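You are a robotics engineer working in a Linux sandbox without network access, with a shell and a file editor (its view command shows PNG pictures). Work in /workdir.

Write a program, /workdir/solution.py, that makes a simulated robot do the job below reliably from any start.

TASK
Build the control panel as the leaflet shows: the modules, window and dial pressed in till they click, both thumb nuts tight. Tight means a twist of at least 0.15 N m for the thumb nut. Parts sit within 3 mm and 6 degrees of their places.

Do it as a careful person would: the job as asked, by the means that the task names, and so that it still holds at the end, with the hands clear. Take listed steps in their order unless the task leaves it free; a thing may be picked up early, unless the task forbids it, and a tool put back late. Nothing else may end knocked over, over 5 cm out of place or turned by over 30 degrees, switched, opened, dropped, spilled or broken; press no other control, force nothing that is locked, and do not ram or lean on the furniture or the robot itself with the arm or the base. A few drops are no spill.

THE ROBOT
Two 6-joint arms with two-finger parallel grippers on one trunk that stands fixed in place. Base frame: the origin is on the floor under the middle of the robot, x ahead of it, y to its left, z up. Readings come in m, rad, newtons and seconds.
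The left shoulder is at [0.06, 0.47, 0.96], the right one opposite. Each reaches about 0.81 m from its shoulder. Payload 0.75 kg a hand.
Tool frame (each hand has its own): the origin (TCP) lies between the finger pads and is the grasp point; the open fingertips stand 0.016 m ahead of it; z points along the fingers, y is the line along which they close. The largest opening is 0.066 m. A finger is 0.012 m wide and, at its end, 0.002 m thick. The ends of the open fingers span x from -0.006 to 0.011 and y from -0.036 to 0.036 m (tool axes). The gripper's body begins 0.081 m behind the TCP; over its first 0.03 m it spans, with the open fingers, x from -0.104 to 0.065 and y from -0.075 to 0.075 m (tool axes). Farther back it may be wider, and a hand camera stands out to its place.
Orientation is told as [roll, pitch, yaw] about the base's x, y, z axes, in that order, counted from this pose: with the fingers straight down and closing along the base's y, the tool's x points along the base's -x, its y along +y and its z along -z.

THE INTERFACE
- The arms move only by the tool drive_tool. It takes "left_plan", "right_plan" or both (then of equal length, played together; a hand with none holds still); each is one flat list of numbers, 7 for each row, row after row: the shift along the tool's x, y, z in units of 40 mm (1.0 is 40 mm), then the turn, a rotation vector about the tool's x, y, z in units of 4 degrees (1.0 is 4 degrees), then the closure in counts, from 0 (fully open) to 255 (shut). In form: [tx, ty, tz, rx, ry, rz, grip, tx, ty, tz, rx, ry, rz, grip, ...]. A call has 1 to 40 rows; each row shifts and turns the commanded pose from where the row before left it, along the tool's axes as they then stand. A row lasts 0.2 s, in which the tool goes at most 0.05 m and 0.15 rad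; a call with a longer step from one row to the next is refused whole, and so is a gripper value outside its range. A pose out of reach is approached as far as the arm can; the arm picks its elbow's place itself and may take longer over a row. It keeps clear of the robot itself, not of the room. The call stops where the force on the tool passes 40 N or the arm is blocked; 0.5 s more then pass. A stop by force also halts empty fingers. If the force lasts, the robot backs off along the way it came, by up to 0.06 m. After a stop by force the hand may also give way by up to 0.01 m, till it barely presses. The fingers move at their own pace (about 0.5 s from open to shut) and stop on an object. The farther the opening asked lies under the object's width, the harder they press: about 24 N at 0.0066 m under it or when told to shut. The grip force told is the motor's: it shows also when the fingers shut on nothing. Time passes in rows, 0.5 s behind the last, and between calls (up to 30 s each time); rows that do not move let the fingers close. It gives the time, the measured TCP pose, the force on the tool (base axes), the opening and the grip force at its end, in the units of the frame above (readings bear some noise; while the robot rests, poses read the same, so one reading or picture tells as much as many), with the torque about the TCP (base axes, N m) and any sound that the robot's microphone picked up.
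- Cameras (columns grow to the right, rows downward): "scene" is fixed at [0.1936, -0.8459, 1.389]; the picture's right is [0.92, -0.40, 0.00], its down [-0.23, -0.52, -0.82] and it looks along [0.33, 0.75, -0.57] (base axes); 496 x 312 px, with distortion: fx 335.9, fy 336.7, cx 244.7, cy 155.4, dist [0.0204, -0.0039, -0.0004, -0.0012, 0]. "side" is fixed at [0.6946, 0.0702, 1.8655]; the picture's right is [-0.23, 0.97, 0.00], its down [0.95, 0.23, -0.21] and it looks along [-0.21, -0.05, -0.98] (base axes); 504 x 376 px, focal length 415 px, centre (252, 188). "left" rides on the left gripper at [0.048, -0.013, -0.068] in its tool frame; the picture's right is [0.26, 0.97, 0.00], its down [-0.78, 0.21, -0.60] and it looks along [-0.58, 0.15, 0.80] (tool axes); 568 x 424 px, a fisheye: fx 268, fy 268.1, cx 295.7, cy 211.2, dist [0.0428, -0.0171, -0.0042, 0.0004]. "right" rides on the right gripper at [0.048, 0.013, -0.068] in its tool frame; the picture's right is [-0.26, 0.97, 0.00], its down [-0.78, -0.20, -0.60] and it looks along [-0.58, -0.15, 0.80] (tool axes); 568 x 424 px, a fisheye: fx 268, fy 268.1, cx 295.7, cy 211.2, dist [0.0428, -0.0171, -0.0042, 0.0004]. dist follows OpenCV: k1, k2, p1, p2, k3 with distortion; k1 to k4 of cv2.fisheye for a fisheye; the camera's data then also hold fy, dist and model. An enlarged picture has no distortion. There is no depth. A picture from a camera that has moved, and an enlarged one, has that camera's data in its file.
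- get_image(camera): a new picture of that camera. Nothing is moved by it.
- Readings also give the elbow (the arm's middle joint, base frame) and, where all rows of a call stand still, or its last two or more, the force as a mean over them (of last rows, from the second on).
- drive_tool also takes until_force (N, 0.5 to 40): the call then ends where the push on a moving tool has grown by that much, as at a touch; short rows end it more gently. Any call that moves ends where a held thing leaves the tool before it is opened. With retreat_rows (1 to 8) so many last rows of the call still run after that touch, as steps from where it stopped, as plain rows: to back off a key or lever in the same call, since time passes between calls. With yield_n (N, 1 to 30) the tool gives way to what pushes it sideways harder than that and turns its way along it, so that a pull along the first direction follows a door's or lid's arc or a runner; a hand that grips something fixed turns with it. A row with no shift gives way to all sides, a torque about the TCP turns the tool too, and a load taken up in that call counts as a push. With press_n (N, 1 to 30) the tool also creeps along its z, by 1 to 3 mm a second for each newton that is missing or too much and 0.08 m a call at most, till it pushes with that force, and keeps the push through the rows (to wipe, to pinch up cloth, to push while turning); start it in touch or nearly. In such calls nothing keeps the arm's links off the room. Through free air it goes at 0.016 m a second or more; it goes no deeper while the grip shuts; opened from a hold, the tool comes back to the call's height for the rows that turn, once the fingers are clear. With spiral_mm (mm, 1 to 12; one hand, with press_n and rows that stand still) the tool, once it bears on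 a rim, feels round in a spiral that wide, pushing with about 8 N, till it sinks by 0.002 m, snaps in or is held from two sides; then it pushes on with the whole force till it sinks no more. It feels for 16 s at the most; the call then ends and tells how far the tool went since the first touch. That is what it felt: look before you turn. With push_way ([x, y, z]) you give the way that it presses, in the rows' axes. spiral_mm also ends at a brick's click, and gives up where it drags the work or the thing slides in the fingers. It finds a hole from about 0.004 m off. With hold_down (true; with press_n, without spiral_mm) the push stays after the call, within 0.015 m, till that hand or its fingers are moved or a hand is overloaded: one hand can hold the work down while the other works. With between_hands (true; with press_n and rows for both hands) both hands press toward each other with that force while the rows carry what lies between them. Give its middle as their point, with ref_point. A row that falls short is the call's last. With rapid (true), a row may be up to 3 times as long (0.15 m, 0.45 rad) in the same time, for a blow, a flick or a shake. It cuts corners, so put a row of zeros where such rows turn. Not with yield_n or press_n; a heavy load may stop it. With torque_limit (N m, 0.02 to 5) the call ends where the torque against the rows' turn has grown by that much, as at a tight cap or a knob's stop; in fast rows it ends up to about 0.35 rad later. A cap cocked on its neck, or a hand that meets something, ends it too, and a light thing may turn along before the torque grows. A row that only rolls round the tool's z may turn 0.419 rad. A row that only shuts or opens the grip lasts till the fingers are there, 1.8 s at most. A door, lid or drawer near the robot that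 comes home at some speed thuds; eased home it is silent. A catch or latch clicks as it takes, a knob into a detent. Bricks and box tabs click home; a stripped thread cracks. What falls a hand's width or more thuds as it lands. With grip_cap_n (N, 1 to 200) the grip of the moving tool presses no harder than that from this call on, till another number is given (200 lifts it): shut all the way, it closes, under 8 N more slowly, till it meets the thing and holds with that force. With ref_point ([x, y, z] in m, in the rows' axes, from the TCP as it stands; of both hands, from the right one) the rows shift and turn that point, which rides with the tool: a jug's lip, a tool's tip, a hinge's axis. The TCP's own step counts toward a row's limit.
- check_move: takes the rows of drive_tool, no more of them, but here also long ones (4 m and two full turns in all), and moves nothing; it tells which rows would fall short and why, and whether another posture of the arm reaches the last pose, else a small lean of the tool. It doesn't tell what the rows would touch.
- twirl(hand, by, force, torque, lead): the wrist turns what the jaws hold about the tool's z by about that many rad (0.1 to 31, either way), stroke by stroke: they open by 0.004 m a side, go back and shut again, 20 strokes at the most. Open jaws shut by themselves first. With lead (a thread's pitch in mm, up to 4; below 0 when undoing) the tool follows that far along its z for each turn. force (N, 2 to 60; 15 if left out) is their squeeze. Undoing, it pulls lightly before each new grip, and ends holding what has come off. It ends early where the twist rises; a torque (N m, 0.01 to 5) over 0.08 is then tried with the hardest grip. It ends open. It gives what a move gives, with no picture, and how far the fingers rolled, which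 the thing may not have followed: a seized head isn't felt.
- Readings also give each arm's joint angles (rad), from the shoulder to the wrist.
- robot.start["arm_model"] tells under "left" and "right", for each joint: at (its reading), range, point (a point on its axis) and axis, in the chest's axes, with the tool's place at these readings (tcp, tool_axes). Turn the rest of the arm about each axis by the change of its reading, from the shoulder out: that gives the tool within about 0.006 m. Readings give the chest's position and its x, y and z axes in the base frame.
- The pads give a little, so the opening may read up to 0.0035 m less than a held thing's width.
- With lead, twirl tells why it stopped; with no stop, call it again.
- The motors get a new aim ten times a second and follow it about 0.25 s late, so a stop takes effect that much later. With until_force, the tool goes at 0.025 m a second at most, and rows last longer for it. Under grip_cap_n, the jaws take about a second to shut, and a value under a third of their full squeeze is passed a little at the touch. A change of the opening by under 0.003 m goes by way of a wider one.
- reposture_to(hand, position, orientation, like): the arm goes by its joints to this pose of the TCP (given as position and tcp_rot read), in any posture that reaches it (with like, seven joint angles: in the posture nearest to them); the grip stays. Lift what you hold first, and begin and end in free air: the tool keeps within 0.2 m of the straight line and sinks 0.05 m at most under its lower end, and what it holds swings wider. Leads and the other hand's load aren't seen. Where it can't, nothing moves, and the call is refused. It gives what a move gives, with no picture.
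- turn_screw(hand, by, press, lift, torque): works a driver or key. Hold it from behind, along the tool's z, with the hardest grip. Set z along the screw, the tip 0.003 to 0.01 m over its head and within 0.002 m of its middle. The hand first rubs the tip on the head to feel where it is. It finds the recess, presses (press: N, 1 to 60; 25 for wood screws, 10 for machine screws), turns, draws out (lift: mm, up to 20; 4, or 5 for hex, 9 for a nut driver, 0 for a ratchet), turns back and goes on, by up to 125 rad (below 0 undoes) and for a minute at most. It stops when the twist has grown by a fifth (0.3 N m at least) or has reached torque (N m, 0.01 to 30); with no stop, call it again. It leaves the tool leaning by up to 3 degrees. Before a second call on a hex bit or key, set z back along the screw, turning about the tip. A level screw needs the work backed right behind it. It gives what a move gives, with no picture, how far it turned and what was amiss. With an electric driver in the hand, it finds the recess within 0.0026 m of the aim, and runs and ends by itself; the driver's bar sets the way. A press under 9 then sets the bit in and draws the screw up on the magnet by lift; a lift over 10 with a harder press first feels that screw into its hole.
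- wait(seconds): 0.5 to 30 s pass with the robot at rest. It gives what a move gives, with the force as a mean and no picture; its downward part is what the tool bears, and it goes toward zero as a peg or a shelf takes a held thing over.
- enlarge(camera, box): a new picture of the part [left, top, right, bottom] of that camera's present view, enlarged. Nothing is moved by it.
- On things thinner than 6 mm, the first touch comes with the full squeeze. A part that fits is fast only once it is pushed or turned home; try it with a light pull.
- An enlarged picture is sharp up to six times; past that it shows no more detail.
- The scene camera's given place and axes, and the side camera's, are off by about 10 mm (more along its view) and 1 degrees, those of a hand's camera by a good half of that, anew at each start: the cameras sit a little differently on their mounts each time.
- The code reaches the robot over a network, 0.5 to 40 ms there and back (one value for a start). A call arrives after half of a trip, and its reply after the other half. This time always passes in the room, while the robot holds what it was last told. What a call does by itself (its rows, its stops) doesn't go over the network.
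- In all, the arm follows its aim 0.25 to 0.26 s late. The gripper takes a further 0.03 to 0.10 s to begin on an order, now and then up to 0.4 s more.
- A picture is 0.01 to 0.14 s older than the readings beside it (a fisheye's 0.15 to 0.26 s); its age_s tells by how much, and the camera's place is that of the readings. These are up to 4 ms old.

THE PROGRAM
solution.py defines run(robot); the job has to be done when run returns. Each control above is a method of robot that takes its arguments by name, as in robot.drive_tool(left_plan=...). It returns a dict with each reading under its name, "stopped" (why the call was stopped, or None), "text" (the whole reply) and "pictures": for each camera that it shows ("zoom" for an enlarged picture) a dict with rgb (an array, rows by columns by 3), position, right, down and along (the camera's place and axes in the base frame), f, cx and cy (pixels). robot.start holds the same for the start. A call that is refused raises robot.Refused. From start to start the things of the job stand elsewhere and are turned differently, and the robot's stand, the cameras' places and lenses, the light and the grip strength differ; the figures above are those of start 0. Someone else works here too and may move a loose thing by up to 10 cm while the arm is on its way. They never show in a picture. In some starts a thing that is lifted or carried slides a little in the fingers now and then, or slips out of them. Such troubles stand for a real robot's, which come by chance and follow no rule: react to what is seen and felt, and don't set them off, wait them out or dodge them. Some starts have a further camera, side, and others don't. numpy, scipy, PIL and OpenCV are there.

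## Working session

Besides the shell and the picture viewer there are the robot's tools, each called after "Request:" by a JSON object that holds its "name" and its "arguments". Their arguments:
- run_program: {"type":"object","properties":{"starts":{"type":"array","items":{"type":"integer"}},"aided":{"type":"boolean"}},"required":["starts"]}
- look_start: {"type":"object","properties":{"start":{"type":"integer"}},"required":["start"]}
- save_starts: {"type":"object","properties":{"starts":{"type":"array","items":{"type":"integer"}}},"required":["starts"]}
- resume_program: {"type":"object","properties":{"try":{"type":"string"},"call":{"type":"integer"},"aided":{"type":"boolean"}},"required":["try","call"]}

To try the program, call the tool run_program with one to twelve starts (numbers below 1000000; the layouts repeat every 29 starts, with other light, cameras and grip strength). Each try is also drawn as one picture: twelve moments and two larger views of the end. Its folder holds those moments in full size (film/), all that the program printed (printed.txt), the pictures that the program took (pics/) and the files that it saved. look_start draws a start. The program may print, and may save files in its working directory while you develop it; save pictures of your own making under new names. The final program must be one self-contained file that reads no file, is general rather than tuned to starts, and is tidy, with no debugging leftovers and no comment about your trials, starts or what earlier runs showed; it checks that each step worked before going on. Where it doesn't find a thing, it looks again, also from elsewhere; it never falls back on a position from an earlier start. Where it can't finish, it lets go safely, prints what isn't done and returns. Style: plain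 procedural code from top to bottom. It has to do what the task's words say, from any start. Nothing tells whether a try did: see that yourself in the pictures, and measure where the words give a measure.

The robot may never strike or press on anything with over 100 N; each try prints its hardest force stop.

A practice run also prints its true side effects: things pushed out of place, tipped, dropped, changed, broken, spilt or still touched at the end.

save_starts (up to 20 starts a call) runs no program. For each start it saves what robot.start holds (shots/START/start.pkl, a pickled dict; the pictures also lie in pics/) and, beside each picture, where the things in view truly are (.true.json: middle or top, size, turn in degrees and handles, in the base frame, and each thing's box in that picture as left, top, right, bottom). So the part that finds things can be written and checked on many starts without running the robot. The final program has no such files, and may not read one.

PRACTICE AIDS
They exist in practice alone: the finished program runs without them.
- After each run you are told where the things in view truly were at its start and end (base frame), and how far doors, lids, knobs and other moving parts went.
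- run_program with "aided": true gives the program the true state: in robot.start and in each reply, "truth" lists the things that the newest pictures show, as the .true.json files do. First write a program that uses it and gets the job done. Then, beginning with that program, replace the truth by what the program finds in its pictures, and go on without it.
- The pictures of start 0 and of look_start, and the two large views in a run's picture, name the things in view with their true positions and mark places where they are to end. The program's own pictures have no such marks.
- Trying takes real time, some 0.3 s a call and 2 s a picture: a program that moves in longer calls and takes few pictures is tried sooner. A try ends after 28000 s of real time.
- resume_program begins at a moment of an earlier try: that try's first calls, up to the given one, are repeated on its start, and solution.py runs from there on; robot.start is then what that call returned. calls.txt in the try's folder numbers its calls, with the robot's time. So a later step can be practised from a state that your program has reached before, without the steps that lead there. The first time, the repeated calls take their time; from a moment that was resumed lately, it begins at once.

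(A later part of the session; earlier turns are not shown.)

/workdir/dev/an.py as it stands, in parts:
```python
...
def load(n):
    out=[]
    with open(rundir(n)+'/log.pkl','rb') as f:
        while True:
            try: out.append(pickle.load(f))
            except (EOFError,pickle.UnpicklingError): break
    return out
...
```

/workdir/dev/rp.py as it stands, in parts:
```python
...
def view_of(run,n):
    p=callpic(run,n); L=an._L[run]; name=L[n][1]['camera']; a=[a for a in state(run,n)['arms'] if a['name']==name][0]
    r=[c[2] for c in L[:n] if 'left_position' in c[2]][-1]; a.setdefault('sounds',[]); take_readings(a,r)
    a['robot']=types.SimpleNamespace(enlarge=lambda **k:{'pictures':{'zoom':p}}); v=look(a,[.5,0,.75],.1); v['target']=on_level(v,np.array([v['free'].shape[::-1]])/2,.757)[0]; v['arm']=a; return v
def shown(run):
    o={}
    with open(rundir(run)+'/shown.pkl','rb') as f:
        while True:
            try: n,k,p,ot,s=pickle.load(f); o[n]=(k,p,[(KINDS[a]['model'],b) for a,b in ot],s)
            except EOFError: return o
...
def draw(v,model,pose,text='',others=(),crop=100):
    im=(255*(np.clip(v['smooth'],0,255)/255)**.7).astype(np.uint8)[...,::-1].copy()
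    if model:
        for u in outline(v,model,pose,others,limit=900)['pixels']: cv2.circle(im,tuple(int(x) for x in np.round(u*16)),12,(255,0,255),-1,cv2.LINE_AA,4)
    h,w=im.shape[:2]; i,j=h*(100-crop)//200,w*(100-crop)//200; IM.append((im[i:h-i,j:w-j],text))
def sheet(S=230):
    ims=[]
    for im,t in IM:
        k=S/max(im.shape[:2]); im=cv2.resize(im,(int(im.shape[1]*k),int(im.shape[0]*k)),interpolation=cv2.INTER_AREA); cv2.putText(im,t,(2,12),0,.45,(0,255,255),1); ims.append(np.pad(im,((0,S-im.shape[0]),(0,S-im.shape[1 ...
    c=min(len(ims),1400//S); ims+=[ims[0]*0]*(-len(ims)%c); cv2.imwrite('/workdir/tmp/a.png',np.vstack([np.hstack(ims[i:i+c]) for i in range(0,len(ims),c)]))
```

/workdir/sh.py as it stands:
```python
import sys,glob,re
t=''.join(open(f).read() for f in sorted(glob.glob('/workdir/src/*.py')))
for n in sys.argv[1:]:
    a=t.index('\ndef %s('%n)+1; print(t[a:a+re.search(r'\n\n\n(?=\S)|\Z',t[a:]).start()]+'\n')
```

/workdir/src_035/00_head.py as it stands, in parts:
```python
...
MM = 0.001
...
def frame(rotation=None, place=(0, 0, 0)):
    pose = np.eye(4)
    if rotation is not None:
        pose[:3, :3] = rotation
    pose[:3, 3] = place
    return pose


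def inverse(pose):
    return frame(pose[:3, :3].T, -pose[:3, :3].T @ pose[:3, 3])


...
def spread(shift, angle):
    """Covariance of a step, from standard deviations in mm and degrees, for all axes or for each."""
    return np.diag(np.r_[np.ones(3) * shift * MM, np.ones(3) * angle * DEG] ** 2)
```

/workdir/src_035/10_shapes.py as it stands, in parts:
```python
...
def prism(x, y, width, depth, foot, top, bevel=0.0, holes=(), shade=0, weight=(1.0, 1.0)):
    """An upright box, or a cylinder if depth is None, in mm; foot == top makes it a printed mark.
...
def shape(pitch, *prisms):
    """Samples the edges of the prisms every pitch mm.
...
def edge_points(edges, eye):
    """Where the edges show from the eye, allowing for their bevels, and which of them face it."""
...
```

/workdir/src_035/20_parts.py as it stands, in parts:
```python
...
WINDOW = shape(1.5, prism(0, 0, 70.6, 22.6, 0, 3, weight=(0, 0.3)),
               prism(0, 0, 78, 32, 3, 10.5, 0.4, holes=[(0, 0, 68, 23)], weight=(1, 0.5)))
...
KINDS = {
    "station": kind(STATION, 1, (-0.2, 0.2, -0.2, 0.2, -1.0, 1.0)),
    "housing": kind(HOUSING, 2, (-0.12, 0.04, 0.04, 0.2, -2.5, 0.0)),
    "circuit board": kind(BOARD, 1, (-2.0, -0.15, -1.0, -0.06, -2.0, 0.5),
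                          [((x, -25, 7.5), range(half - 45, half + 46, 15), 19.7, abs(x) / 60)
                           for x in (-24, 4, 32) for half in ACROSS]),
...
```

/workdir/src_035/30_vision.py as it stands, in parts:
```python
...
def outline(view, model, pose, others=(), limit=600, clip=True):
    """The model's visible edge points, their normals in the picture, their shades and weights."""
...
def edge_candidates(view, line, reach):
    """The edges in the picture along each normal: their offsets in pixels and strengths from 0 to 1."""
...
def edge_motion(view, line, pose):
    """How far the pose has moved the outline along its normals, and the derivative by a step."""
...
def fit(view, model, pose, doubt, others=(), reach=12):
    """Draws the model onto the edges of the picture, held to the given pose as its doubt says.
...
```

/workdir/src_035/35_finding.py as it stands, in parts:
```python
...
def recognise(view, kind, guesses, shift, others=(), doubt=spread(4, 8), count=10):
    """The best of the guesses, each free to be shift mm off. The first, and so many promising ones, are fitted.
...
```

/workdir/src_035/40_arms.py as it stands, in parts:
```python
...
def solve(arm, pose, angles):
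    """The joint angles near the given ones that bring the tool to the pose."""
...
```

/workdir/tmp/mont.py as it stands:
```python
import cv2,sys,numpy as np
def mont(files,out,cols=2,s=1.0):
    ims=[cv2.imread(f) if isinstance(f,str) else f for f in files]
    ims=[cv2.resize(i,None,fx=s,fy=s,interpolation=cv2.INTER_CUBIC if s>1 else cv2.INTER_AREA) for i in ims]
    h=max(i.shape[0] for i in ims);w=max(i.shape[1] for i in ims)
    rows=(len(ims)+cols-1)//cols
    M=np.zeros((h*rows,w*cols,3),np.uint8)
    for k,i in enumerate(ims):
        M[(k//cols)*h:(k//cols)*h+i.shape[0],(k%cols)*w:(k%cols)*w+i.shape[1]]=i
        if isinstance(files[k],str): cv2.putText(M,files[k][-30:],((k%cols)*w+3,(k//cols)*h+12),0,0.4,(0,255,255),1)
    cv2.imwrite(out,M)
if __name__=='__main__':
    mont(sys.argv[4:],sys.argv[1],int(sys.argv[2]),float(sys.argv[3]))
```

View /workdir/tmp/a.png

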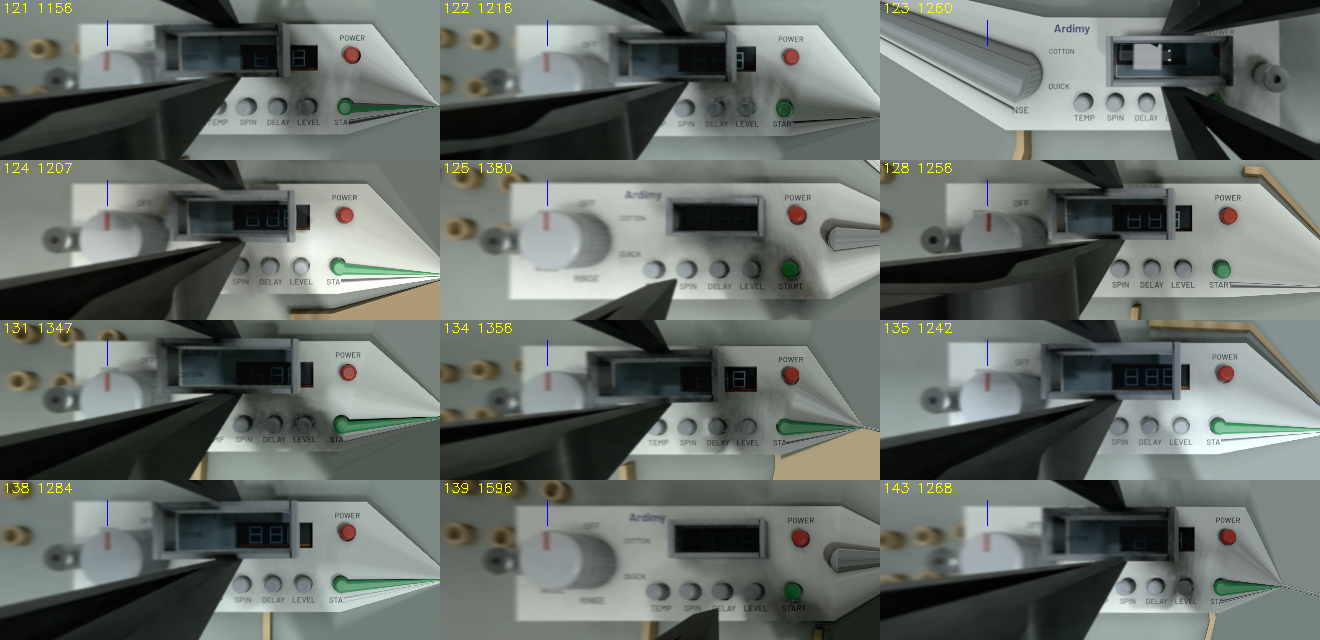

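```bash
cd /workdir; for s in 131 135 138; do echo == $s; awk '/STEP 18/{f=1} f' runs/035_start$s/notes.txt | grep -vE "approach|examine|gap|hover" | sed 's/  */ /g' | awk '/ down /{printf "%s", " d" $3 $4 "," $5 "," $6 $7 $8; d=1; next} {if(d) print ""; d=0; print}' | cut -c1-260 | tail -42; done
```

```text
== 131
1258 hold 0.76 [-1.3 0. -1.4 -0. -0.7 -0.2]
1258 seat cost 0.56 detour 2.99
1261 hold 0.70 [ 2.2 0.1 -0.2 -0.6 -3.3 -0.5]
1261 hold 0.70 [ 2.2 0.1 -0.2 -0.6 -3.3 -0.5]
1262 panel 0.94 [ 0.4 0.6 0.6 -0.1 0.1 0.3]
 d0[-0.8,-0.4,1.4] d0[-0.,-0.3,0.1] d0[-0.,-0.2,-0.1] d1[,0.1,0.3-0.8] d0[,0.1,0.3-0.8] d1[,0.2,0.5-0.9] d2[,0.3,0.4-1.1]
1277 TEXT heard: snap
 d3[-0.6,-0.,-2.7]
1277 try window 0 0 lean 9 -2.70 ['due', 'snap']
1279 TEXT heard: pop
1280 STEP 18 window 1 call 1280 t=1624 cpu=128
1284 panel 0.94 [-0.9 -2.7 -2.2 -0. -0.1 -0.4]
1284 seated? [0.7 3.3 0.2] [0.7 0.6 0.2]
1284 plan right 0.59 lean 5.69 width 32.00 stretch 582.50
1291 TEXT heard: snap
1292 TEXT heard: pop
1293 hold 0.67 [ 0.7 -0. -1.5 -0. -0.2 0. ]
1293 hold 0.67 [ 0.7 -0. -1.5 -0. -0.2 0. ]
1293 seat cost 0.27 detour 2.89
1296 hold 0.68 [-0.1 -0. 0.1 0. -0.1 0. ]
1296 hold 0.68 [-0.1 -0. 0.1 0. -0.1 0. ]
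1297 panel 0.87 [0.8 1.4 2.2 0. 0.2 0.2]
 d0[0.7,0.9,1.2] d0[-0.9,-0.4,-0.] d0[-0.8,-0.5,-0.2] d1[-0.,0.3,-0.6] d2[,0.1,-3.1-1.9] d0[,0.2,-2.6-1.9] d1[,0.1,1.-1.7] d2[,0.1,-0.-1.9] d3[,0.6,-2.1-1.8]
1315 try window 0 0 lean 4 -1.79 ['due', 'snap', 'pop', 'snap', 'pop']
 d0[-2.4,-1.5,0.7] d0[-2.4,-1.4,0.7] d1[-0.5,-1.6,-1.5] d0[-0.5,-1.6,-1.6] d1[-0.5,-1.6,-1.4] d2[,0.3,-3.2-1.8] d3[-1.2,-3.7,-2.]
1329 try window 1.70 0 lean 4 -2.03 ['due', 'snap', 'pop', 'snap', 'pop']
1332 STEP 18 window 2 call 1332 t=1698 cpu=139
1336 panel 0.97 [-0.4 -0.8 -1.3 0.1 -0.2 -0.2]
1336 seated? [-0.5 -3.7 0.8] [1.6 0.2 0.4]
1336 plan right 0.46 lean 3.47 width 32.00 stretch 581.51
1343 hold 0.68 [-1.1 -0. -0.3 0.1 -0.4 -0.1]
1343 hold 0.68 [-1.1 -0. -0.3 0.1 -0.4 -0.1]
1343 seat cost 0.25 detour 2.89
1346 hold 0.68 [ 0. 0. -0. -0. 0. -0.]
1346 hold 0.68 [ 0. 0. -0. -0. 0. -0.]
1347 panel 0.82 [-1. 0.2 1.2 -0. -0.1 0. ]
 d0[-0.,0.1,0.2] d0[-0.,0.1,-1.4] d0[,0.5,0.3-2.] d0[,0.7,0.5-2.1] d1[,0.3,1.8-1.6] d2[-0.4,2.3,-2.1]
1362 TEXT heard: snap
 d3[-1.1,1.6,-3.6]
1362 try window 0 0 lean 4 -3.56 ['due', 'snap', 'pop', 'snap', 'pop', 'snap']
1365 STEP 18 window 3 call 1365 t=1745 cpu=150
1365 DONE window ['due', 'snap', 'pop', 'snap', 'pop', 'snap']
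== 135
1165 seat cost 0.26 detour 2.84
1168 hold 0.58 [-0. -0.2 0.3 0. -1.3 -0.4]
1168 hold 0.58 [-0. -0.2 0.3 0. -1.3 -0.4]
1168 hold 0.60 [-0.1 -0.3 0.6 0.3 -1.9 -0.6]
1169 panel 0.89 [-0.2 -0.5 0.4 0.1 0.1 -0.1]
 d0[,0.5,-0.31.1] d0[-0.9,-1.,-1.] d0[-0.8,-1.1,-1.2] d0[-0.8,-1.,-1.3] d1[-0.4,-0.6,-1.6] d2[,0.8,-0.1-1.7]
1178 TEXT heard: snap
 d3[,0.2,-0.9-3.]
1178 try window 0 0 lean 5 -2.98 ['due', 'snap']
1179 TEXT heard: pop
1181 STEP 18 window 1 call 1181 t=1523 cpu=121
1185 panel 0.98 [-0.6 0.8 -0.9 -0.1 -0. -0.1]
1185 seated? [-2.1 -0.5 7.4] [0.2 2.1 0.4]
1185 plan right 0.24 lean 2.18 width 32.00 stretch 545.87
1192 hold 0.65 [-0.6 0. -0.5 -0.5 -0.1 -0. ]
1192 hold 0.65 [-0.6 0. -0.5 -0.5 -0.1 -0. ]
1192 hold 0.66 [-0.5 0.1 -0.6 -0.5 0.1 0. ]
1192 seat cost 0.14 detour 2.76
1195 hold 0.65 [-1.3 -0. 0.4 0.1 0.6 0.1]
1195 hold 0.65 [-1.3 -0. 0.4 0.1 0.6 0.1]
1195 hold 0.66 [-1.3 -0. 0.4 0.2 0.6 0.1]
1196 panel 0.86 [ 0.7 -0.6 1. 0.1 0.3 0. ]
 d0[-1.1,-1.5,1.4] d0[,0.1,-1.31.] d0[,0.6,-1.0.9] d1[,1.4,-1.11.1] d2[,0.3,-1.30.9] d3[,0.3,0.2-1.2] d0[,0.2,0.2-1.2] d1[,0.2,0.3-1.1] d2[,0.4,0.4-1.6] d3[,0.2,0.8-1.4]
1207 try window 0 0 lean 0 -1.43 ['due', 'snap', 'pop']
 d0[-0.6,-0.1,1.1] d0[-0.6,-0.1,1.] d0[-0.6,-0.3,0.6] d1[-1.9,-1.6,-0.3] d0[-1.9,-1.4,-0.3] d1[-1.2,-1.2,-1.4] d0[-1.2,-1.,-1.4] d1[-1.2,-0.7,-1.8] d2[-1.6,-1.5,-1.6] d3[-1.1,-1.8,-1.7]
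1223 try window 1.70 0 lean 0 -1.68 ['due', 'snap', 'pop']
 d0[1.8,1.1,1.1] d0[1.,1.,1.] d0[1.1,1.1,1.] d1[2.2,1.9,1.2] d2[2.3,1.5,1.] d3[-0.7,-0.7,-1.5] d0[-0.8,-0.6,-1.5] d1[-0.5,0.1,-1.7] d2[-0.4,-0.1,-1.7] d3[,0.9,0.2-1.7]
1238 try window -1.70 0 lean 0 -1.70 ['due', 'snap', 'pop']
1241 hold 0.66 [ 0.9 0.1 -0.6 -0.1 4.2 0.1]
1241 hold 0.66 [ 0.9 0.1 -0.6 -0.1 4.2 0.1]
1241 hold 0.66 [ 0.9 0.1 -0.6 -0.1 4.3 0.1]
1242 panel 0.84 [ 0.6 0.3 -0.3 0.1 0.2 0.1]
 d0[0.1,0.3,2.] d0[0.6,0.4,1.9] d0[1.4,0.4,1.8] d0[1.6,0.3,1.8] d1[1.4,0.2,1.6] d2[1.7,0.4,1.6] d3[-0.2,-0.2,0.9] d0[-0.3,-0.2,0.9] d1[-0.4,-0.4,0.6] d2[-0.2,-0.,0.7] d3[-0.8,-1.9,0.4]
1254 try window 0 0 lean 4 0.44 ['due', 'snap', 'pop']
 d0[-0.7,-2.7,1.2] d0[,0.3,-1.90.5] d0[,0.5,-1.80.4] d1[,0.2,-3.10.4] d2[,0.3,-3.20.4] d3[,0.1,-2.70.1]
1266 try window 0.80 1.70 lean 4 0.13 ['due', 'snap', 'pop']
 d0[-2.6,1.6,1.5] d0[-1.5,1.9,1.1] d0[-0.9,2.3,-0.6] d0[-0.5,2.2,-1.8]
1274 TEXT heard: snap
 d0[-0.3,2.4,-2.1]
1274 try window 0.80 -1.70 lean 4 -2.10 ['due', 'snap', 'pop', 'snap']
1277 STEP 18 window 2 call 1277 t=1658 cpu=124
1277 DONE window ['due', 'snap', 'pop', 'snap']
== 138
1194 STEP 18 window 0 call 1194 t=1564 cpu=142
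1197 plan right 0.14 lean 1.18 width 32.00 stretch 511.97
1205 hold 0.65 [ 0.4 -0.1 -0.5 -0.7 -0.5 0.1]
1205 hold 0.65 [ 0.4 -0.1 -0.5 -0.7 -0.5 0.1]
1205 hold 0.66 [ 0.5 0.1 -0.7 -2.6 -0.2 0.1]
1205 seat cost 0.12 detour 2.71
1208 hold 0.66 [ 0.1 0.2 -0.9 -0.1 0. -0. ]
1208 hold 0.66 [ 0.1 0.2 -0.9 -0.1 0. -0. ]
1208 hold 0.60 [ 0.5 0.2 -2. -1. 1.4 -0.3]
1209 panel 0.89 [ 0.1 0.4 0.5 -0.1 0.4 -0. ]
 d0[-0.1,-0.6,1.4] d0[,0.1,-0.61.2] d0[,0.4,-0.1-0.1] d0[,0.5,-0.-1.5] d0[,0.6,0.1-2.] d1[,0.6,0.4-2.] d2[,0.7,-0.2-1.9] d3[,0.6,-0.2-1.9]
1218 try window 0 0 lean 0 -1.86 ['due']
1221 STEP 18 window 1 call 1221 t=1600 cpu=144
1225 panel 0.98 [-0.4 0.2 0.2 -0.2 0.2 -0.1]
1225 seated? [-1.6 -3.6 7.2] [3.1 1.9 0.2]
1225 plan right 0.21 lean 3.65 width 32.00 stretch 480.77
1232 hold 0.60 [ 0.5 0. 1.6 -0.9 2. 0.4]
1232 hold 0.67 [-3.7 -0.2 2.8 0.1 4.7 0.5]
1232 seat cost 0.19 detour 2.75
1235 hold 0.66 [-0.1 -0. -0.1 0.4 0.1 -0. ]
1235 hold 0.66 [-0.1 -0. -0.1 0.4 0.1 -0. ]
1236 panel 0.90 [ 0.9 -0.5 0.1 -0. 0.5 0.1]
 d0[1.5,0.2,2.4] d0[-0.2,0.5,1.3] d0[-0.1,0.5,1.2] d1[1.,0.4,0.4] d0[0.9,0.5,0.2] d1[0.7,0.1,0.2] d2[,1.4,-0.3-0.] d3[,0.7,-1.8-1.4] d0[,0.7,-1.5-1.4] d1[,0.5,-0.8-1.2] d2[,0.6,-1.5-1.5] d3[,1.1,-1.4-1.5]
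1253 try window 0 0 lean 4 -1.51 ['due']
 d0[-2.8,-0.9,1.2] d0[-1.9,-1.,0.9] d0[-1.4,-0.9,-0.2] d0[-0.6,-0.7,0.1] d1[,0.6,-0.6-0.4] d2[,0.8,-3.-0.6] d3[,0.3,-3.-1.7] d0[,0.3,-2.8-1.8] d1[,0.3,-1.4-1.7] d2[-0.,-0.9,-1.6] d3[,0.4,-1.9-1.7]
1269 try window 1.70 0 lean 4 -1.69 ['due']
 d0[1.2,0.6,1.1] d0[1.1,0.8,0.7] d0[,1.4,0.9-0.1] d0[,1.9,1.2-0.2] d1[,3.5,1.4-0.5] d2[,3.3,1.1-0.5] d3[,2.7,0.3-0.5]
1280 try window -1.70 0 lean 4 -0.52 ['due']
1283 hold 0.69 [ 0.4 0.1 -0.4 -0.4 1.3 -0.3]
1283 hold 0.69 [ 0.4 0.1 -0.4 -0.4 1.3 -0.3]
1284 panel 0.90 [-0.4 0.5 0.1 0. 0.4 0.2]
 d0[0.6,0.3,1.8] d0[0.,0.3,0.5] d0[-0.1,0.4,0.4] d1[1.1,1.,0.3] d2[-0.4,1.9,-0.]
1296 TEXT heard: snap
 d3[-1.1,2.1,-3.2]
1296 try window 0 0 lean 6 -3.16 ['due', 'snap']
1299 STEP 18 window 2 call 1299 t=1706 cpu=147
1299 DONE window ['due', 'snap']
```

```bash
cd /workdir; cat > tmp/w1.py <<'E'
import sys; sys.path.insert(0,'dev')
from rp import *
for s,n in ((135,1184),(138,1224),(131,1283),(131,1335),(135,1168),(138,1208)):
    run=(35,s); k,p,ot,sc=shown(run)[n]; v=view_of(run,n); draw(v,WINDOW,p,'%d %d %.2f'%(s,n,sc),ot,85)
sheet(460)
E
python3 tmp/w1.py
```

```text
(no output)
```

View /workdir/tmp/a.png

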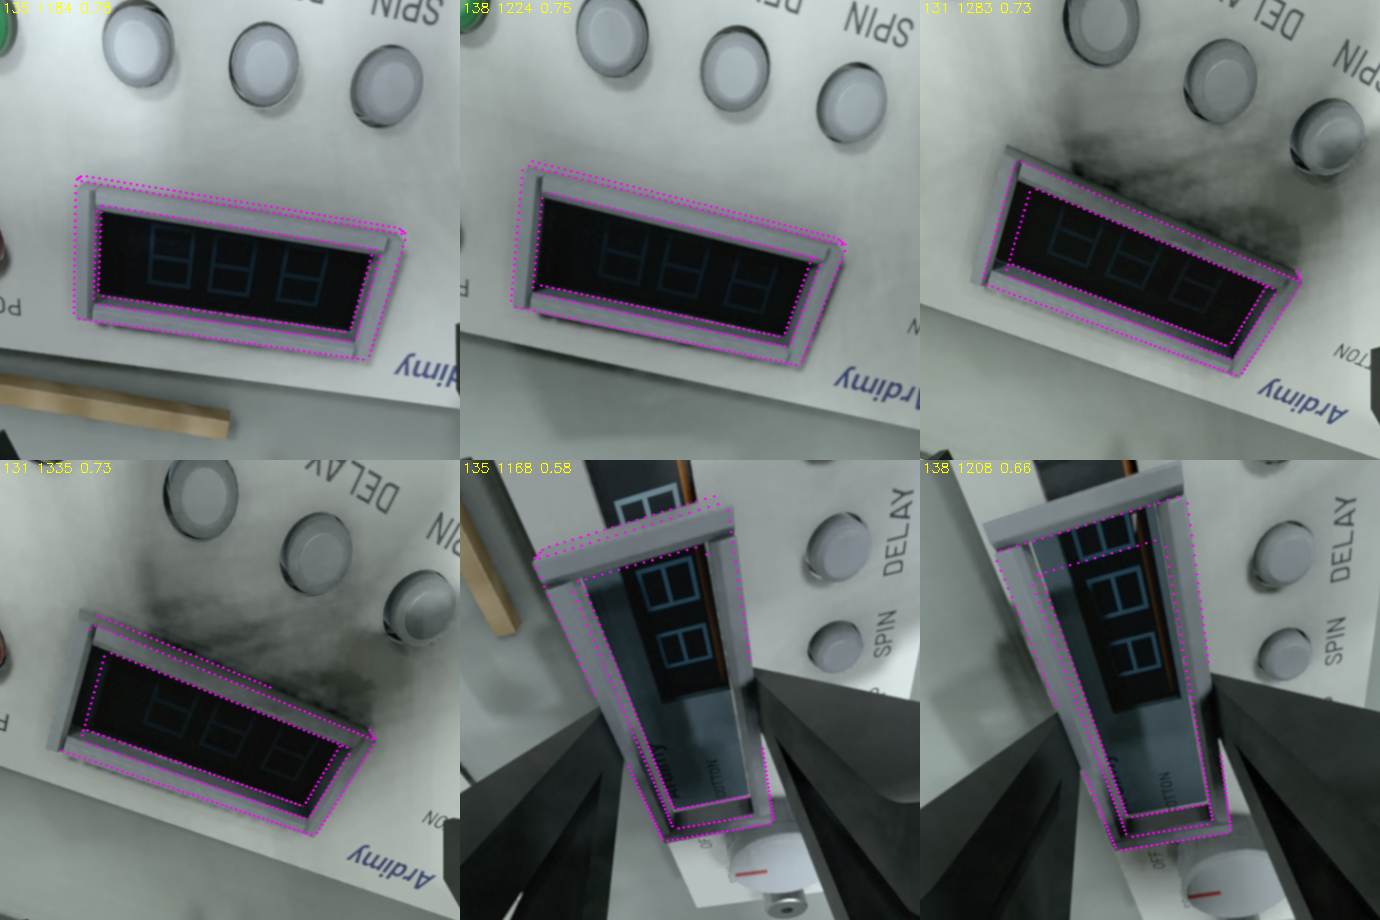

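```bash
cd /workdir; cat dev/cad.py; sed -n 1,100p src/10_shapes.py; python3 sh.py outline fit; cat > tmp/w1.py <<'E'
import sys; sys.path.insert(0,'dev')
from rp import *
for s,n in ((138,1197),(138,1200),(138,1205),(135,1184)):
    run=(35,s); v=view_of(run,n); draw(v,None,None,'%d %d'%(s,n),(),75)
sheet(700)
E
python3 tmp/w1.py
```

```text
from an import *
G=lib(); globals().update({k:v for k,v in G.items() if k[0]!='_'})
def cadfit(build,par,views,poses,sig=1.5,iters=5,fixed=()):
    keys=[k for k in par if k not in fixed]; p0=dict(par); par=dict(par)
    for it in range(iters):
        m=build(**par); ms=[build(**{**par,k:par[k]+1e-4}) for k in keys]
        n=len(keys); H=np.eye(n)/sig**2; b=np.array([p0[k]-par[k] for k in keys])/sig**2; sh=[]
        for i,v in enumerate(views):
            r=fit(v,m,poses[i],poses[i],spread(10,4),reach=8); poses[i]=P=r['pose']; sh.append(r['share'])
            line=outline(v,m,P,limit=3000); off,st=edge_candidates(v,line,7)
            wd=max(1.2,3.5-it*.7)
            votes=st*np.exp(-.5*(off/wd)**2); tot=votes.sum(1); miss=(votes*off).sum(1)/(tot+1e-9); w=line['weight']*tot/(tot+.15)*.3
            _,J=edge_motion(v,line,P); eye=(inverse(P)@v['pose'])[:3,3]
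            A=np.array([((edge_points(q['edges'][line['index']],eye)[0]-line['points'])@P[:3,:3].T*J[:,:3]).sum(1)/1e-4 for q in ms]).T
            A[np.abs(A)>100]=0
            S=np.linalg.inv(J.T@(J*w[:,None])+np.linalg.inv(spread(10,4))); B=A.T@(J*w[:,None])
            H+=A.T@(A*w[:,None])-B@S@B.T; b+=A.T@(w*miss)-B@S@(J.T@(w*miss))
        d=np.linalg.solve(H,b)
        for k,x in zip(keys,d): par[k]+=x
    sd=np.sqrt(np.diag(np.linalg.inv(H)))
    print(', '.join('%s=%.2f(%.2f)'%(k,par[k],s) for k,s in zip(keys,sd))); print(np.round(sh,2))
    return par
def init(run,names,m,P,rad=70,shrink=4):
    views=[];poses=[]
    for n in names:
        p=pic(run,n); v=make_view(p,p['T'])
        best=None
        for a in (-3,0,3):
          for dz in (-.008,0,.008):
            Q=v['pose']@frame(turn(Z*a*DEG),Z*dz)@inverse(v['pose'])@P
            s,Q=slide(v,m,Q,rad,shrink); r=fit(v,m,Q,Q,spread(10,4),reach=16); r=fit(v,m,r['pose'],Q,spread(10,4))
            if best is None or r['share']>best['share']: best=r
        views.append(v); poses.append(best['pose'])
    return views,poses


# ---------------------------------------------------------------- shapes

def prism(x, y, width, depth, foot, top, bevel=0.0, holes=(), shade=0, weight=(1.0, 1.0)):
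    """An upright box, or a cylinder if depth is None, in mm; foot == top makes it a printed mark.

    holes are (x, y, width, depth) and go right through. shade is 1 if the top face is brighter
    than what borders on it, -1 if darker. weight tells how well the top and the other edges show.
    """
    def section(x, y, width, depth):
        return np.array([x, y, width / 2, (width if depth is None else depth) / 2]) * MM, depth is None

    return {"section": section(x, y, width, depth), "foot": foot * MM, "top": top * MM, "bevel": bevel * MM,
            "holes": [section(*hole) for hole in holes], "shade": shade, "weight": weight}


def rim(section, pitch):
    """Points round a section, and the outward normals there."""
    (x, y, a, b), is_round = section
    if is_round:
        angle = np.linspace(0, 2 * np.pi, 4 * max(3, round(np.pi * a / 2 / pitch)), endpoint=False)
        normals = np.c_[np.cos(angle), np.sin(angle), 0 * angle]
        return [x, y, 0] + a * normals, normals
    points, normals = [], []
    for normal, along, out, half in ((X, Y, a, b), (Y, -X, b, a), (-X, -Y, a, b), (-Y, X, b, a)):
        count = max(1, int(2 * half / pitch + 0.3))
        offsets = ((np.arange(count) + 0.5) / count * 2 - 1) * max(half - 0.6 * MM, 0)
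        points.append([x, y, 0] + out * normal + offsets[:, None] * along)
        normals.append(np.tile(normal, (count, 1)))
    return np.vstack(points), np.vstack(normals)


def shape(pitch, *prisms):
    """Samples the edges of the prisms every pitch mm.

    A row of edges holds: point, tangent, the normals of the two faces, bevel, shade, weight.
    A cylinder's flanks are its axis with the radius as bevel and no faces.
    """
    pitch *= MM
    rows = []

    def add(points, tangent, first, second, bevel, shade, weight):
        columns = [np.broadcast_to(v, points.shape) for v in (points, tangent, first, second, [bevel, shade, weight])]
        if weight:
            rows.append(np.hstack(columns))

    for body in prisms:
        foot, top, (top_weight, side_weight) = body["foot"], body["top"], body["weight"]
        for section, sign in [(body["section"], 1)] + [(hole, -1) for hole in body["holes"]]:
            bevel = body["bevel"]
            points, normals = rim(section, pitch)
            normals = sign * normals
            points = points - bevel * normals
            add(points + (top - bevel) * Z, np.cross(Z, normals), normals, Z, bevel, body["shade"], top_weight)
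            if top == foot:
                continue
            add(points + (foot + bevel) * Z, np.cross(Z, normals), normals, -Z, bevel, 0, side_weight)
            count = int((top - foot - 2 * bevel) / pitch + 0.3)
            if sign < 0 or count < 2:
                continue
            (x, y, a, b), is_round = section
            line = [x, y, foot + bevel] + ((np.arange(count) + 0.5) / count * (top - foot - 2 * bevel))[:, None] * Z
            for i in (-1, 1):
                if is_round:
                    add(line, i * Z, 0, 0, a, 0, side_weight)
                else:
                    for j in (-1, 1):
                        add(line + [i * (a - bevel), j * (b - bevel), 0], Z, i * X, j * Y, bevel, 0, side_weight)
    solids = [body for body in prisms if body["top"] > body["foot"]]
    skin = np.vstack([rim(body["section"], 3 * pitch)[0] + height * Z
                      for body in solids for height in (body["foot"], body["top"])])
    low, high = skin.min(0), skin.max(0)
    corners = np.array([[x, y, z] for x in (low[0], high[0]) for y in (low[1], high[1]) for z in (low[2], high[2])])
    return {"edges": np.vstack(rows), "solids": solids, "skin": skin, "corners": corners, "size": high - low,
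            "middle": high[2] / 2 * Z, "radius": np.linalg.norm(skin - high[2] / 2 * Z, axis=1).max()}


def crossing(section, starts, ways):
    """Where the rays starts + t * ways enter and leave a section."""
    (x, y, a, b), is_round = section
    p, d = starts[:, :2] - [x, y], ways[:, :2] + 1e-12
    if is_round:
        dd = (d * d).sum(1)
        middle = -(p * d).sum(1) / dd
        half = np.sqrt(np.maximum(middle ** 2 - ((p * p).sum(1) - a * a) / dd, 0))
        return middle - half, middle + half
    middle, half = -p / d, [a, b] / np.abs(d)
    return np.maximum(*(middle - half).T), np.minimum(*(middle + half).T)


def first_hit(model, starts, ways):
    """How far each ray goes till it meets the model, not counting the surface that it starts on."""
    rise = ways[:, 2] + 1e-12
    result = np.full(len(starts), np.inf)
    for body in model["solids"]:
        low, high = (body["foot"] - starts[:, 2]) / rise, (body["top"] - starts[:, 2]) / rise
        enter, leave = crossing(body["section"], starts, ways)
        enter = np.maximum(np.maximum(enter, np.minimum(low, high)), 0.3 * MM + 1.5 * body["bevel"])
        leave = np.minimum(leave, np.maximum(low, high)) - 0.05 * MM
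def outline(view, model, pose, others=(), limit=600, clip=True):
    """The model's visible edge points, their normals in the picture, their shades and weights."""
    to_camera = inverse(view["pose"]) @ pose
    eye = inverse(to_camera)[:3, 3]
    edges = model["edges"]
    points, keep = edge_points(edges, eye)
    seen = carry(to_camera, points)
    keep &= seen[:, 2] > 0.02
    if clip:
        keep &= in_sight(view, project(view, seen))
    index = np.flatnonzero(keep)
    if len(index) > limit:
        index = index[np.linspace(0, len(index) - 1, limit).astype(int)]
    index = index[~hidden(model, points[index], eye)]
    for other_model, other_pose in others:
        over = inverse(other_pose) @ pose
        index = index[~hidden(other_model, carry(over, points[index]), carry(over, eye))]
    edges, seen = edges[index], seen[index]
    pixels = project(view, seen)
    along = unit(project(view, seen + 1e-4 * edges[:, 3:6] @ to_camera[:3, :3].T) - pixels)
    outward = project(view, seen + 1e-4 * edges[:, 6:9] @ to_camera[:3, :3].T) - pixels
    normals = along[:, ::-1] * [1, -1]
    normals[(normals * outward).sum(1) < 0] *= -1
    return {"index": index, "points": points[index], "pixels": pixels, "normals": normals,
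            "shade": edges[:, 13], "weight": edges[:, 14]}

def fit(view, model, pose, doubt, others=(), reach=12):
    """Draws the model onto the edges of the picture, held to the given pose as its doubt says.

    Gives the pose, the information that the picture adds, and the share of the outline that lies on an edge.
    """
    stiffness, prior = np.linalg.inv(doubt), pose
    for reach, widths in ((reach, np.geomspace(reach / 2, 1.6, 8)), (5, (2.0, 1.5, 1.2, 1.0, 1.0))):
        line = outline(view, model, pose, others)
        if len(line["points"]) < 16:
            return {"pose": pose, "information": np.zeros((6, 6)), "share": 0.0}
        offsets, strength = edge_candidates(view, line, int(reach))
        for width in widths:
            moved, slope = edge_motion(view, line, pose)
            misses = offsets - moved[:, None]
            votes = strength * np.exp(-0.5 * (misses / width) ** 2)
            total = votes.sum(1)
            weights = line["weight"] / (total + 0.15) * min(1.0, 60 / len(total)) / (0.6 * width) ** 2
            information = slope.T @ (slope * (weights * total)[:, None])
            pull = slope.T @ (weights * (votes * misses).sum(1)) + stiffness @ difference(prior, pose)
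            pose = nudged(pose, np.linalg.solve(information + stiffness, pull))
    found = (np.minimum(3 * strength, 1) * np.exp(-0.5 * (misses / 1.5) ** 2)).max(1)
    return {"pose": pose, "information": information, "share": np.average(found, weights=line["weight"])}
```

View /workdir/tmp/a.png

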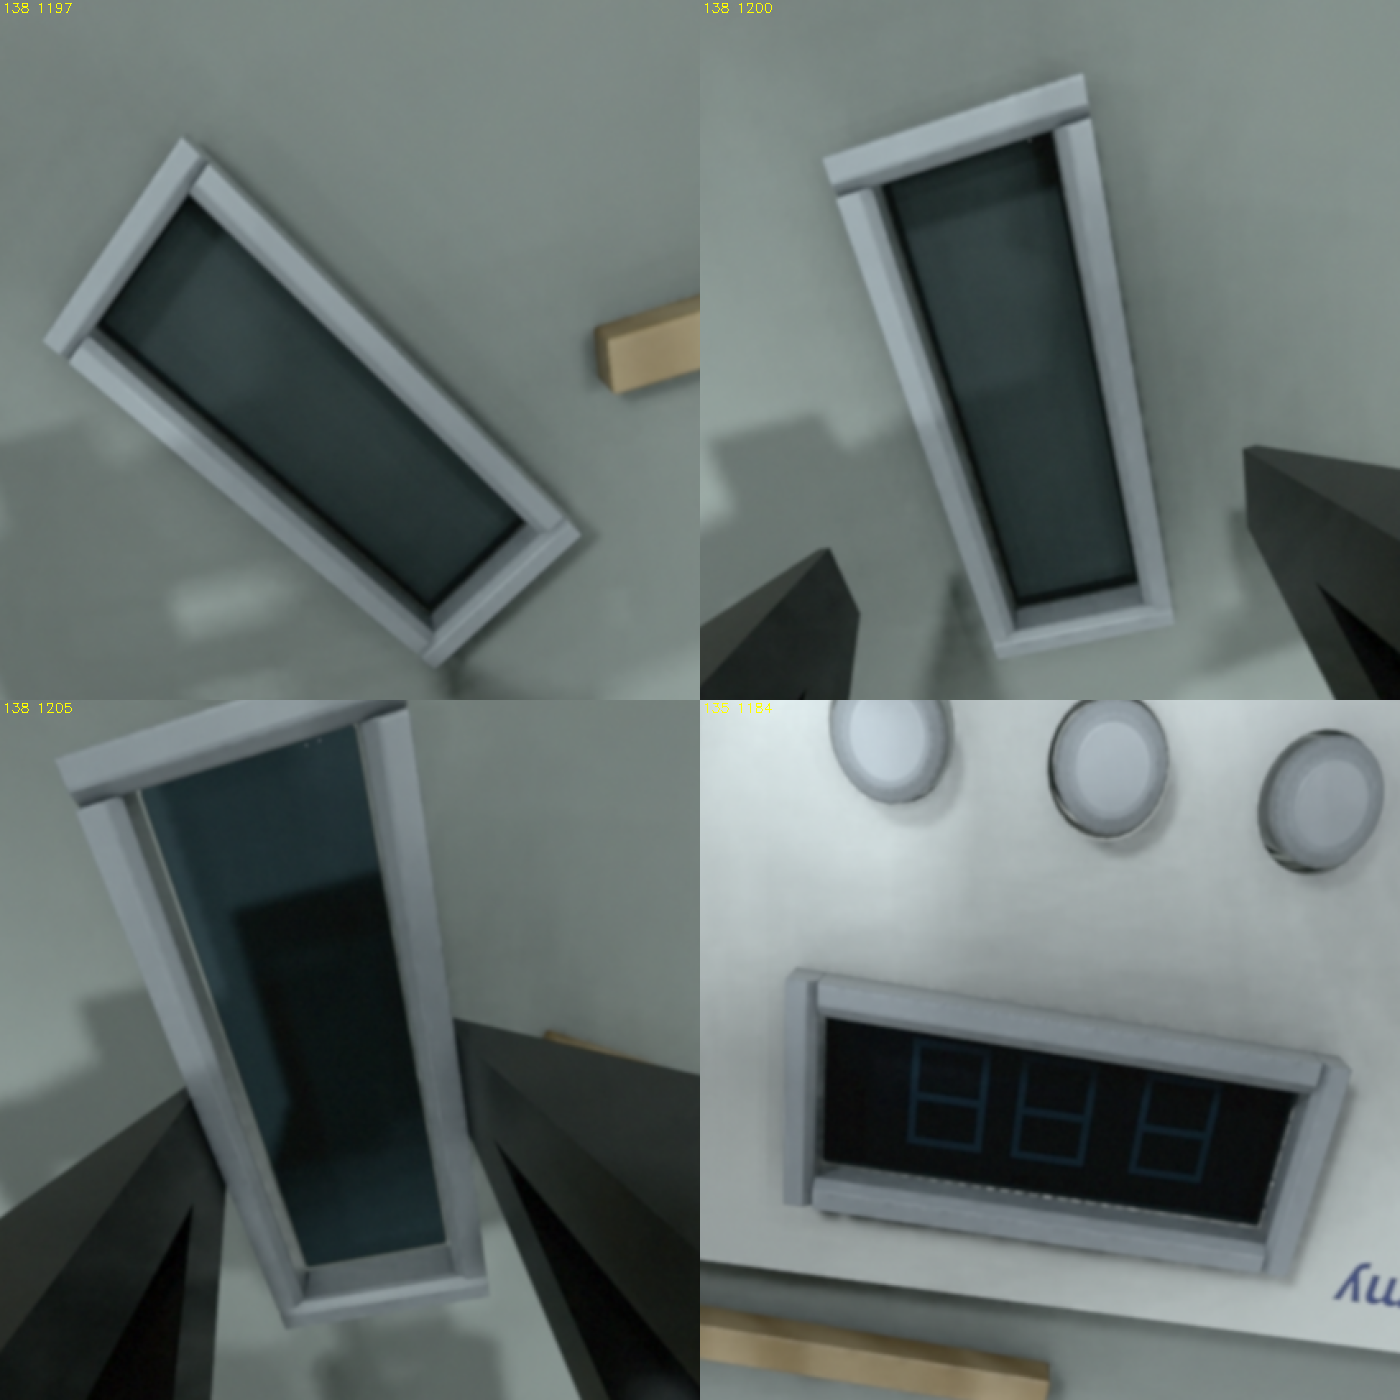

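```bash
cd /workdir; grep -rl "display window" shots runs/*/pics/*.json 2>/dev/null | head -3; cat > tmp/w0.py <<'E'
import sys,glob; sys.path.insert(0,'dev')
import an
for r in (34,32,29):
  for d in glob.glob('runs/%03d_*'%r):
    L=an.load((r,int(d.split('start')[1])))
    o=[t for c in L for t in c[2].get('truth',[]) if t['name'] in('display window',) or 'dial' in t['name'] or 'nut' in t['name']]
    if o: print(d,o[0]); 
E
python3 tmp/w0.py | cut -c1-400 | head -5; python3 sh.py edge_points recognise likeliness
```

```text
runs/029_start10 {'name': 'display window', 'centre': [0.679, -0.369, 0.754], 'size': [0.08, 0.032, 0.011], 'yaw': -10.0, 'tilt': 0, 'foot_top_z': [0.749, 0.76]}
def edge_points(edges, eye):
    """Where the edges show from the eye, allowing for their bevels, and which of them face it."""
    points, tangents, first, second = edges[:, 0:3], edges[:, 3:6], edges[:, 6:9], edges[:, 9:12]
    sight = unit(eye - points)
    a, b = (first * sight).sum(1), (second * sight).sum(1)
    across = unit(np.cross(tangents, sight))
    across[(across * (first + second)).sum(1) < 0] *= -1
    crease = (a > 0) & (b > 0)
    across[crease] = unit(first + second)[crease]
    flank = ~first.any(1)
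    outward = (eye - points[flank]) * [1, 1, 0]
    across[flank] = unit(across[flank] + outward * edges[flank, 12:13] / ((outward ** 2).sum(1, keepdims=True) + 1e-9))
    facing = flank | ((np.maximum(a, b) > 0.08) & ~(crease & (np.minimum(a, b) < 0.02)))
    return points + edges[:, 12:13] * across, facing & (np.abs((tangents * sight).sum(1)) < 0.985)

def recognise(view, kind, guesses, shift, others=(), doubt=spread(4, 8), count=10):
    """The best of the guesses, each free to be shift mm off. The first, and so many promising ones, are fitted.

    Gives how convincing it is, and its pose.
    """
    model = kind["model"]
    scale = view["f"] / np.linalg.norm(carry(guesses[0], model["middle"]) - view["pose"][:3, 3])
    shrink = int(np.clip(min(model["radius"], 0.025) * scale / 18, 2, 8))
    slid = [slide(view, model, guess, shift * MM * scale, shrink, others) for guess in guesses]
    best = sorted(slid, key=lambda s: -s[0] - likeliness(kind, s[1]))[:count]
    doubt, results = doubt / (1 + (0.4 * MM * scale) ** 2), []
    for pose, favour in [(guesses[0], 0.02), (slid[0][1], 0.02)] + [(pose, 0) for _, pose in best]:
        found = fit(view, model, pose, doubt, others, 3 * shrink + 4)
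        found = fit(view, model, found["pose"], doubt, others, 8)
        score = found["share"] * min(1.0, 0.5 + 2.5 * colour_share(view, kind, found["pose"], IN_SHADOW))
        score *= 1 - buried_share(model, found["pose"], others)
        results.append((score + favour + likeliness(kind, found["pose"]), score, found["pose"]))
    _, score, pose = max(results, key=lambda r: r[0])
    return score + min(0, likeliness(kind, pose)), with_mark(view, pose) if model is DIAL else pose

def likeliness(kind, pose):
    """A little for standing upright, and much against standing on its head, or on its edge if it is flat."""
    return 0.02 * pose[2, 2] - 0.15 * (pose[2, 2] < (0.6 if len(kind["ups"]) == 1 and not kind["reversible"] else -0.8))
```

```bash
cd /workdir; cat > tmp/w2.py <<'E'
import sys; sys.path.insert(0,'dev')
from rp import *
V=[]
for d in sorted(glob.glob('/workdir/runs/035_*')):
    run=(35,int(d.split('start')[1]))
    for n,(k,p,ot,sc) in shown(run).items():
        if k==['window']:
            v=view_of(run,n); v.pop('arm'); V.append((run[1],n,v,p,ot,sc))
print(len(V)); pickle.dump(V,open('tmp/win.pkl','wb'))
E
python3 tmp/w2.py; ls -la tmp/win.pkl
cat > tmp/w3.py <<'E'
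import sys; sys.path.insert(0,'dev')
from rp import *
V=pickle.load(open('tmp/win.pkl','rb'))[::2]
def build(L=80,W=32,l=70.6,w=22.6,foot=3,top=11,b=1.2):
    return shape(1.5,prism(0,0,L,W,foot,top,b,holes=[(0,0,l,w)]))
def cadfit(build,par,views,poses,sig=1.0,iters=5):
    keys=list(par); p0=dict(par); par=dict(par)
    for it in range(iters):
        m=build(**par); ms=[build(**{**par,k:par[k]+1e-4}) for k in keys]
        n=len(keys); H=np.eye(n)/sig**2; b=np.array([p0[k]-par[k] for k in keys])/sig**2; sh=[]
        for i,v in enumerate(views):
            r=fit(v,m,poses[i],spread(4,4),reach=8); poses[i]=P=r['pose']; sh.append(r['share'])
            line=outline(v,m,P,limit=3000); off,st=edge_candidates(v,line,7)
            wd=max(1.2,3.5-it*.7)
            votes=st*np.exp(-.5*(off/wd)**2); tot=votes.sum(1); miss=(votes*off).sum(1)/(tot+1e-9); w=line['weight']*tot/(tot+.15)*.3
            _,J=edge_motion(v,line,P); eye=(inverse(P)@v['pose'])[:3,3]
            A=np.array([((edge_points(q['edges'][line['index']],eye)[0]-line['points'])@P[:3,:3].T*J[:,:3]).sum(1)/1e-4 for q in ms]).T
            A[np.abs(A)>100]=0
            S=np.linalg.inv(J.T@(J*w[:,None])+np.linalg.inv(spread(10,4))); B=A.T@(J*w[:,None])
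            H+=A.T@(A*w[:,None])-B@S@B.T; b+=A.T@(w*miss)-B@S@(J.T@(w*miss))
        d=np.linalg.solve(H,b)
        for k,x in zip(keys,d): par[k]+=x
        print(', '.join('%s=%.2f'%(k,par[k]) for k in keys),np.mean(sh).round(3),np.min(sh).round(2))
    return par
m=build(); K=dict(KINDS['window'],model=m)
R=[recognise(v,K,[p@frame(None,x*MM*X+z*MM*Z) for x in (0,-3,3) for z in (0,-3,3)],6,ot) for s,n,v,p,ot,sc in V]
print([int(100*x[5]) for x in V]); print([int(100*r[0]) for r in R])
P=[r[1] for r in R]
par=cadfit(build,dict(W=32,l=70.6,w=22.6,foot=3,b=1.2),[x[2] for x in V],P)
m=build(**par)
for x,p in list(zip(V,P))[:6]: draw(x[2],m,p,'%d %d'%x[:2],(),80)
sheet(460)
E
python3 tmp/w3.py
```

```text
81
-rw-r--r-- 1 agent agent 340833361 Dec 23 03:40 tmp/win.pkl
[79, 77, 72, 68, 89, 72, 77, 76, 78, 77, 83, 75, 60, 74, 86, 77, 87, 76, 73, 66, 72, 68, 81, 73, 83, 69, 77, 64, 65, 82, 65, 76, 66, 83, 74, 93, 85, 63, 60, 82, 66]
[82, 78, 68, 72, 83, 77, 72, 70, 80, 74, 87, 78, 65, 75, 85, 76, 89, 78, 72, 66, 72, 69, 78, 75, 86, 70, 70, 74, 67, 85, 70, 68, 69, 83, 79, 89, 82, 62, 65, 83, 74]
W=32.09, l=71.65, w=23.14, foot=3.53, b=-0.06 0.755 0.62
W=32.04, l=71.87, w=23.19, foot=3.64, b=-0.45 0.801 0.61
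W=31.94, l=71.88, w=23.06, foot=3.46, b=-0.42 0.848 0.63
W=31.91, l=71.90, w=23.05, foot=3.44, b=-0.45 0.848 0.65
W=31.89, l=71.89, w=23.02, foot=3.38, b=-0.43 0.85 0.62
```

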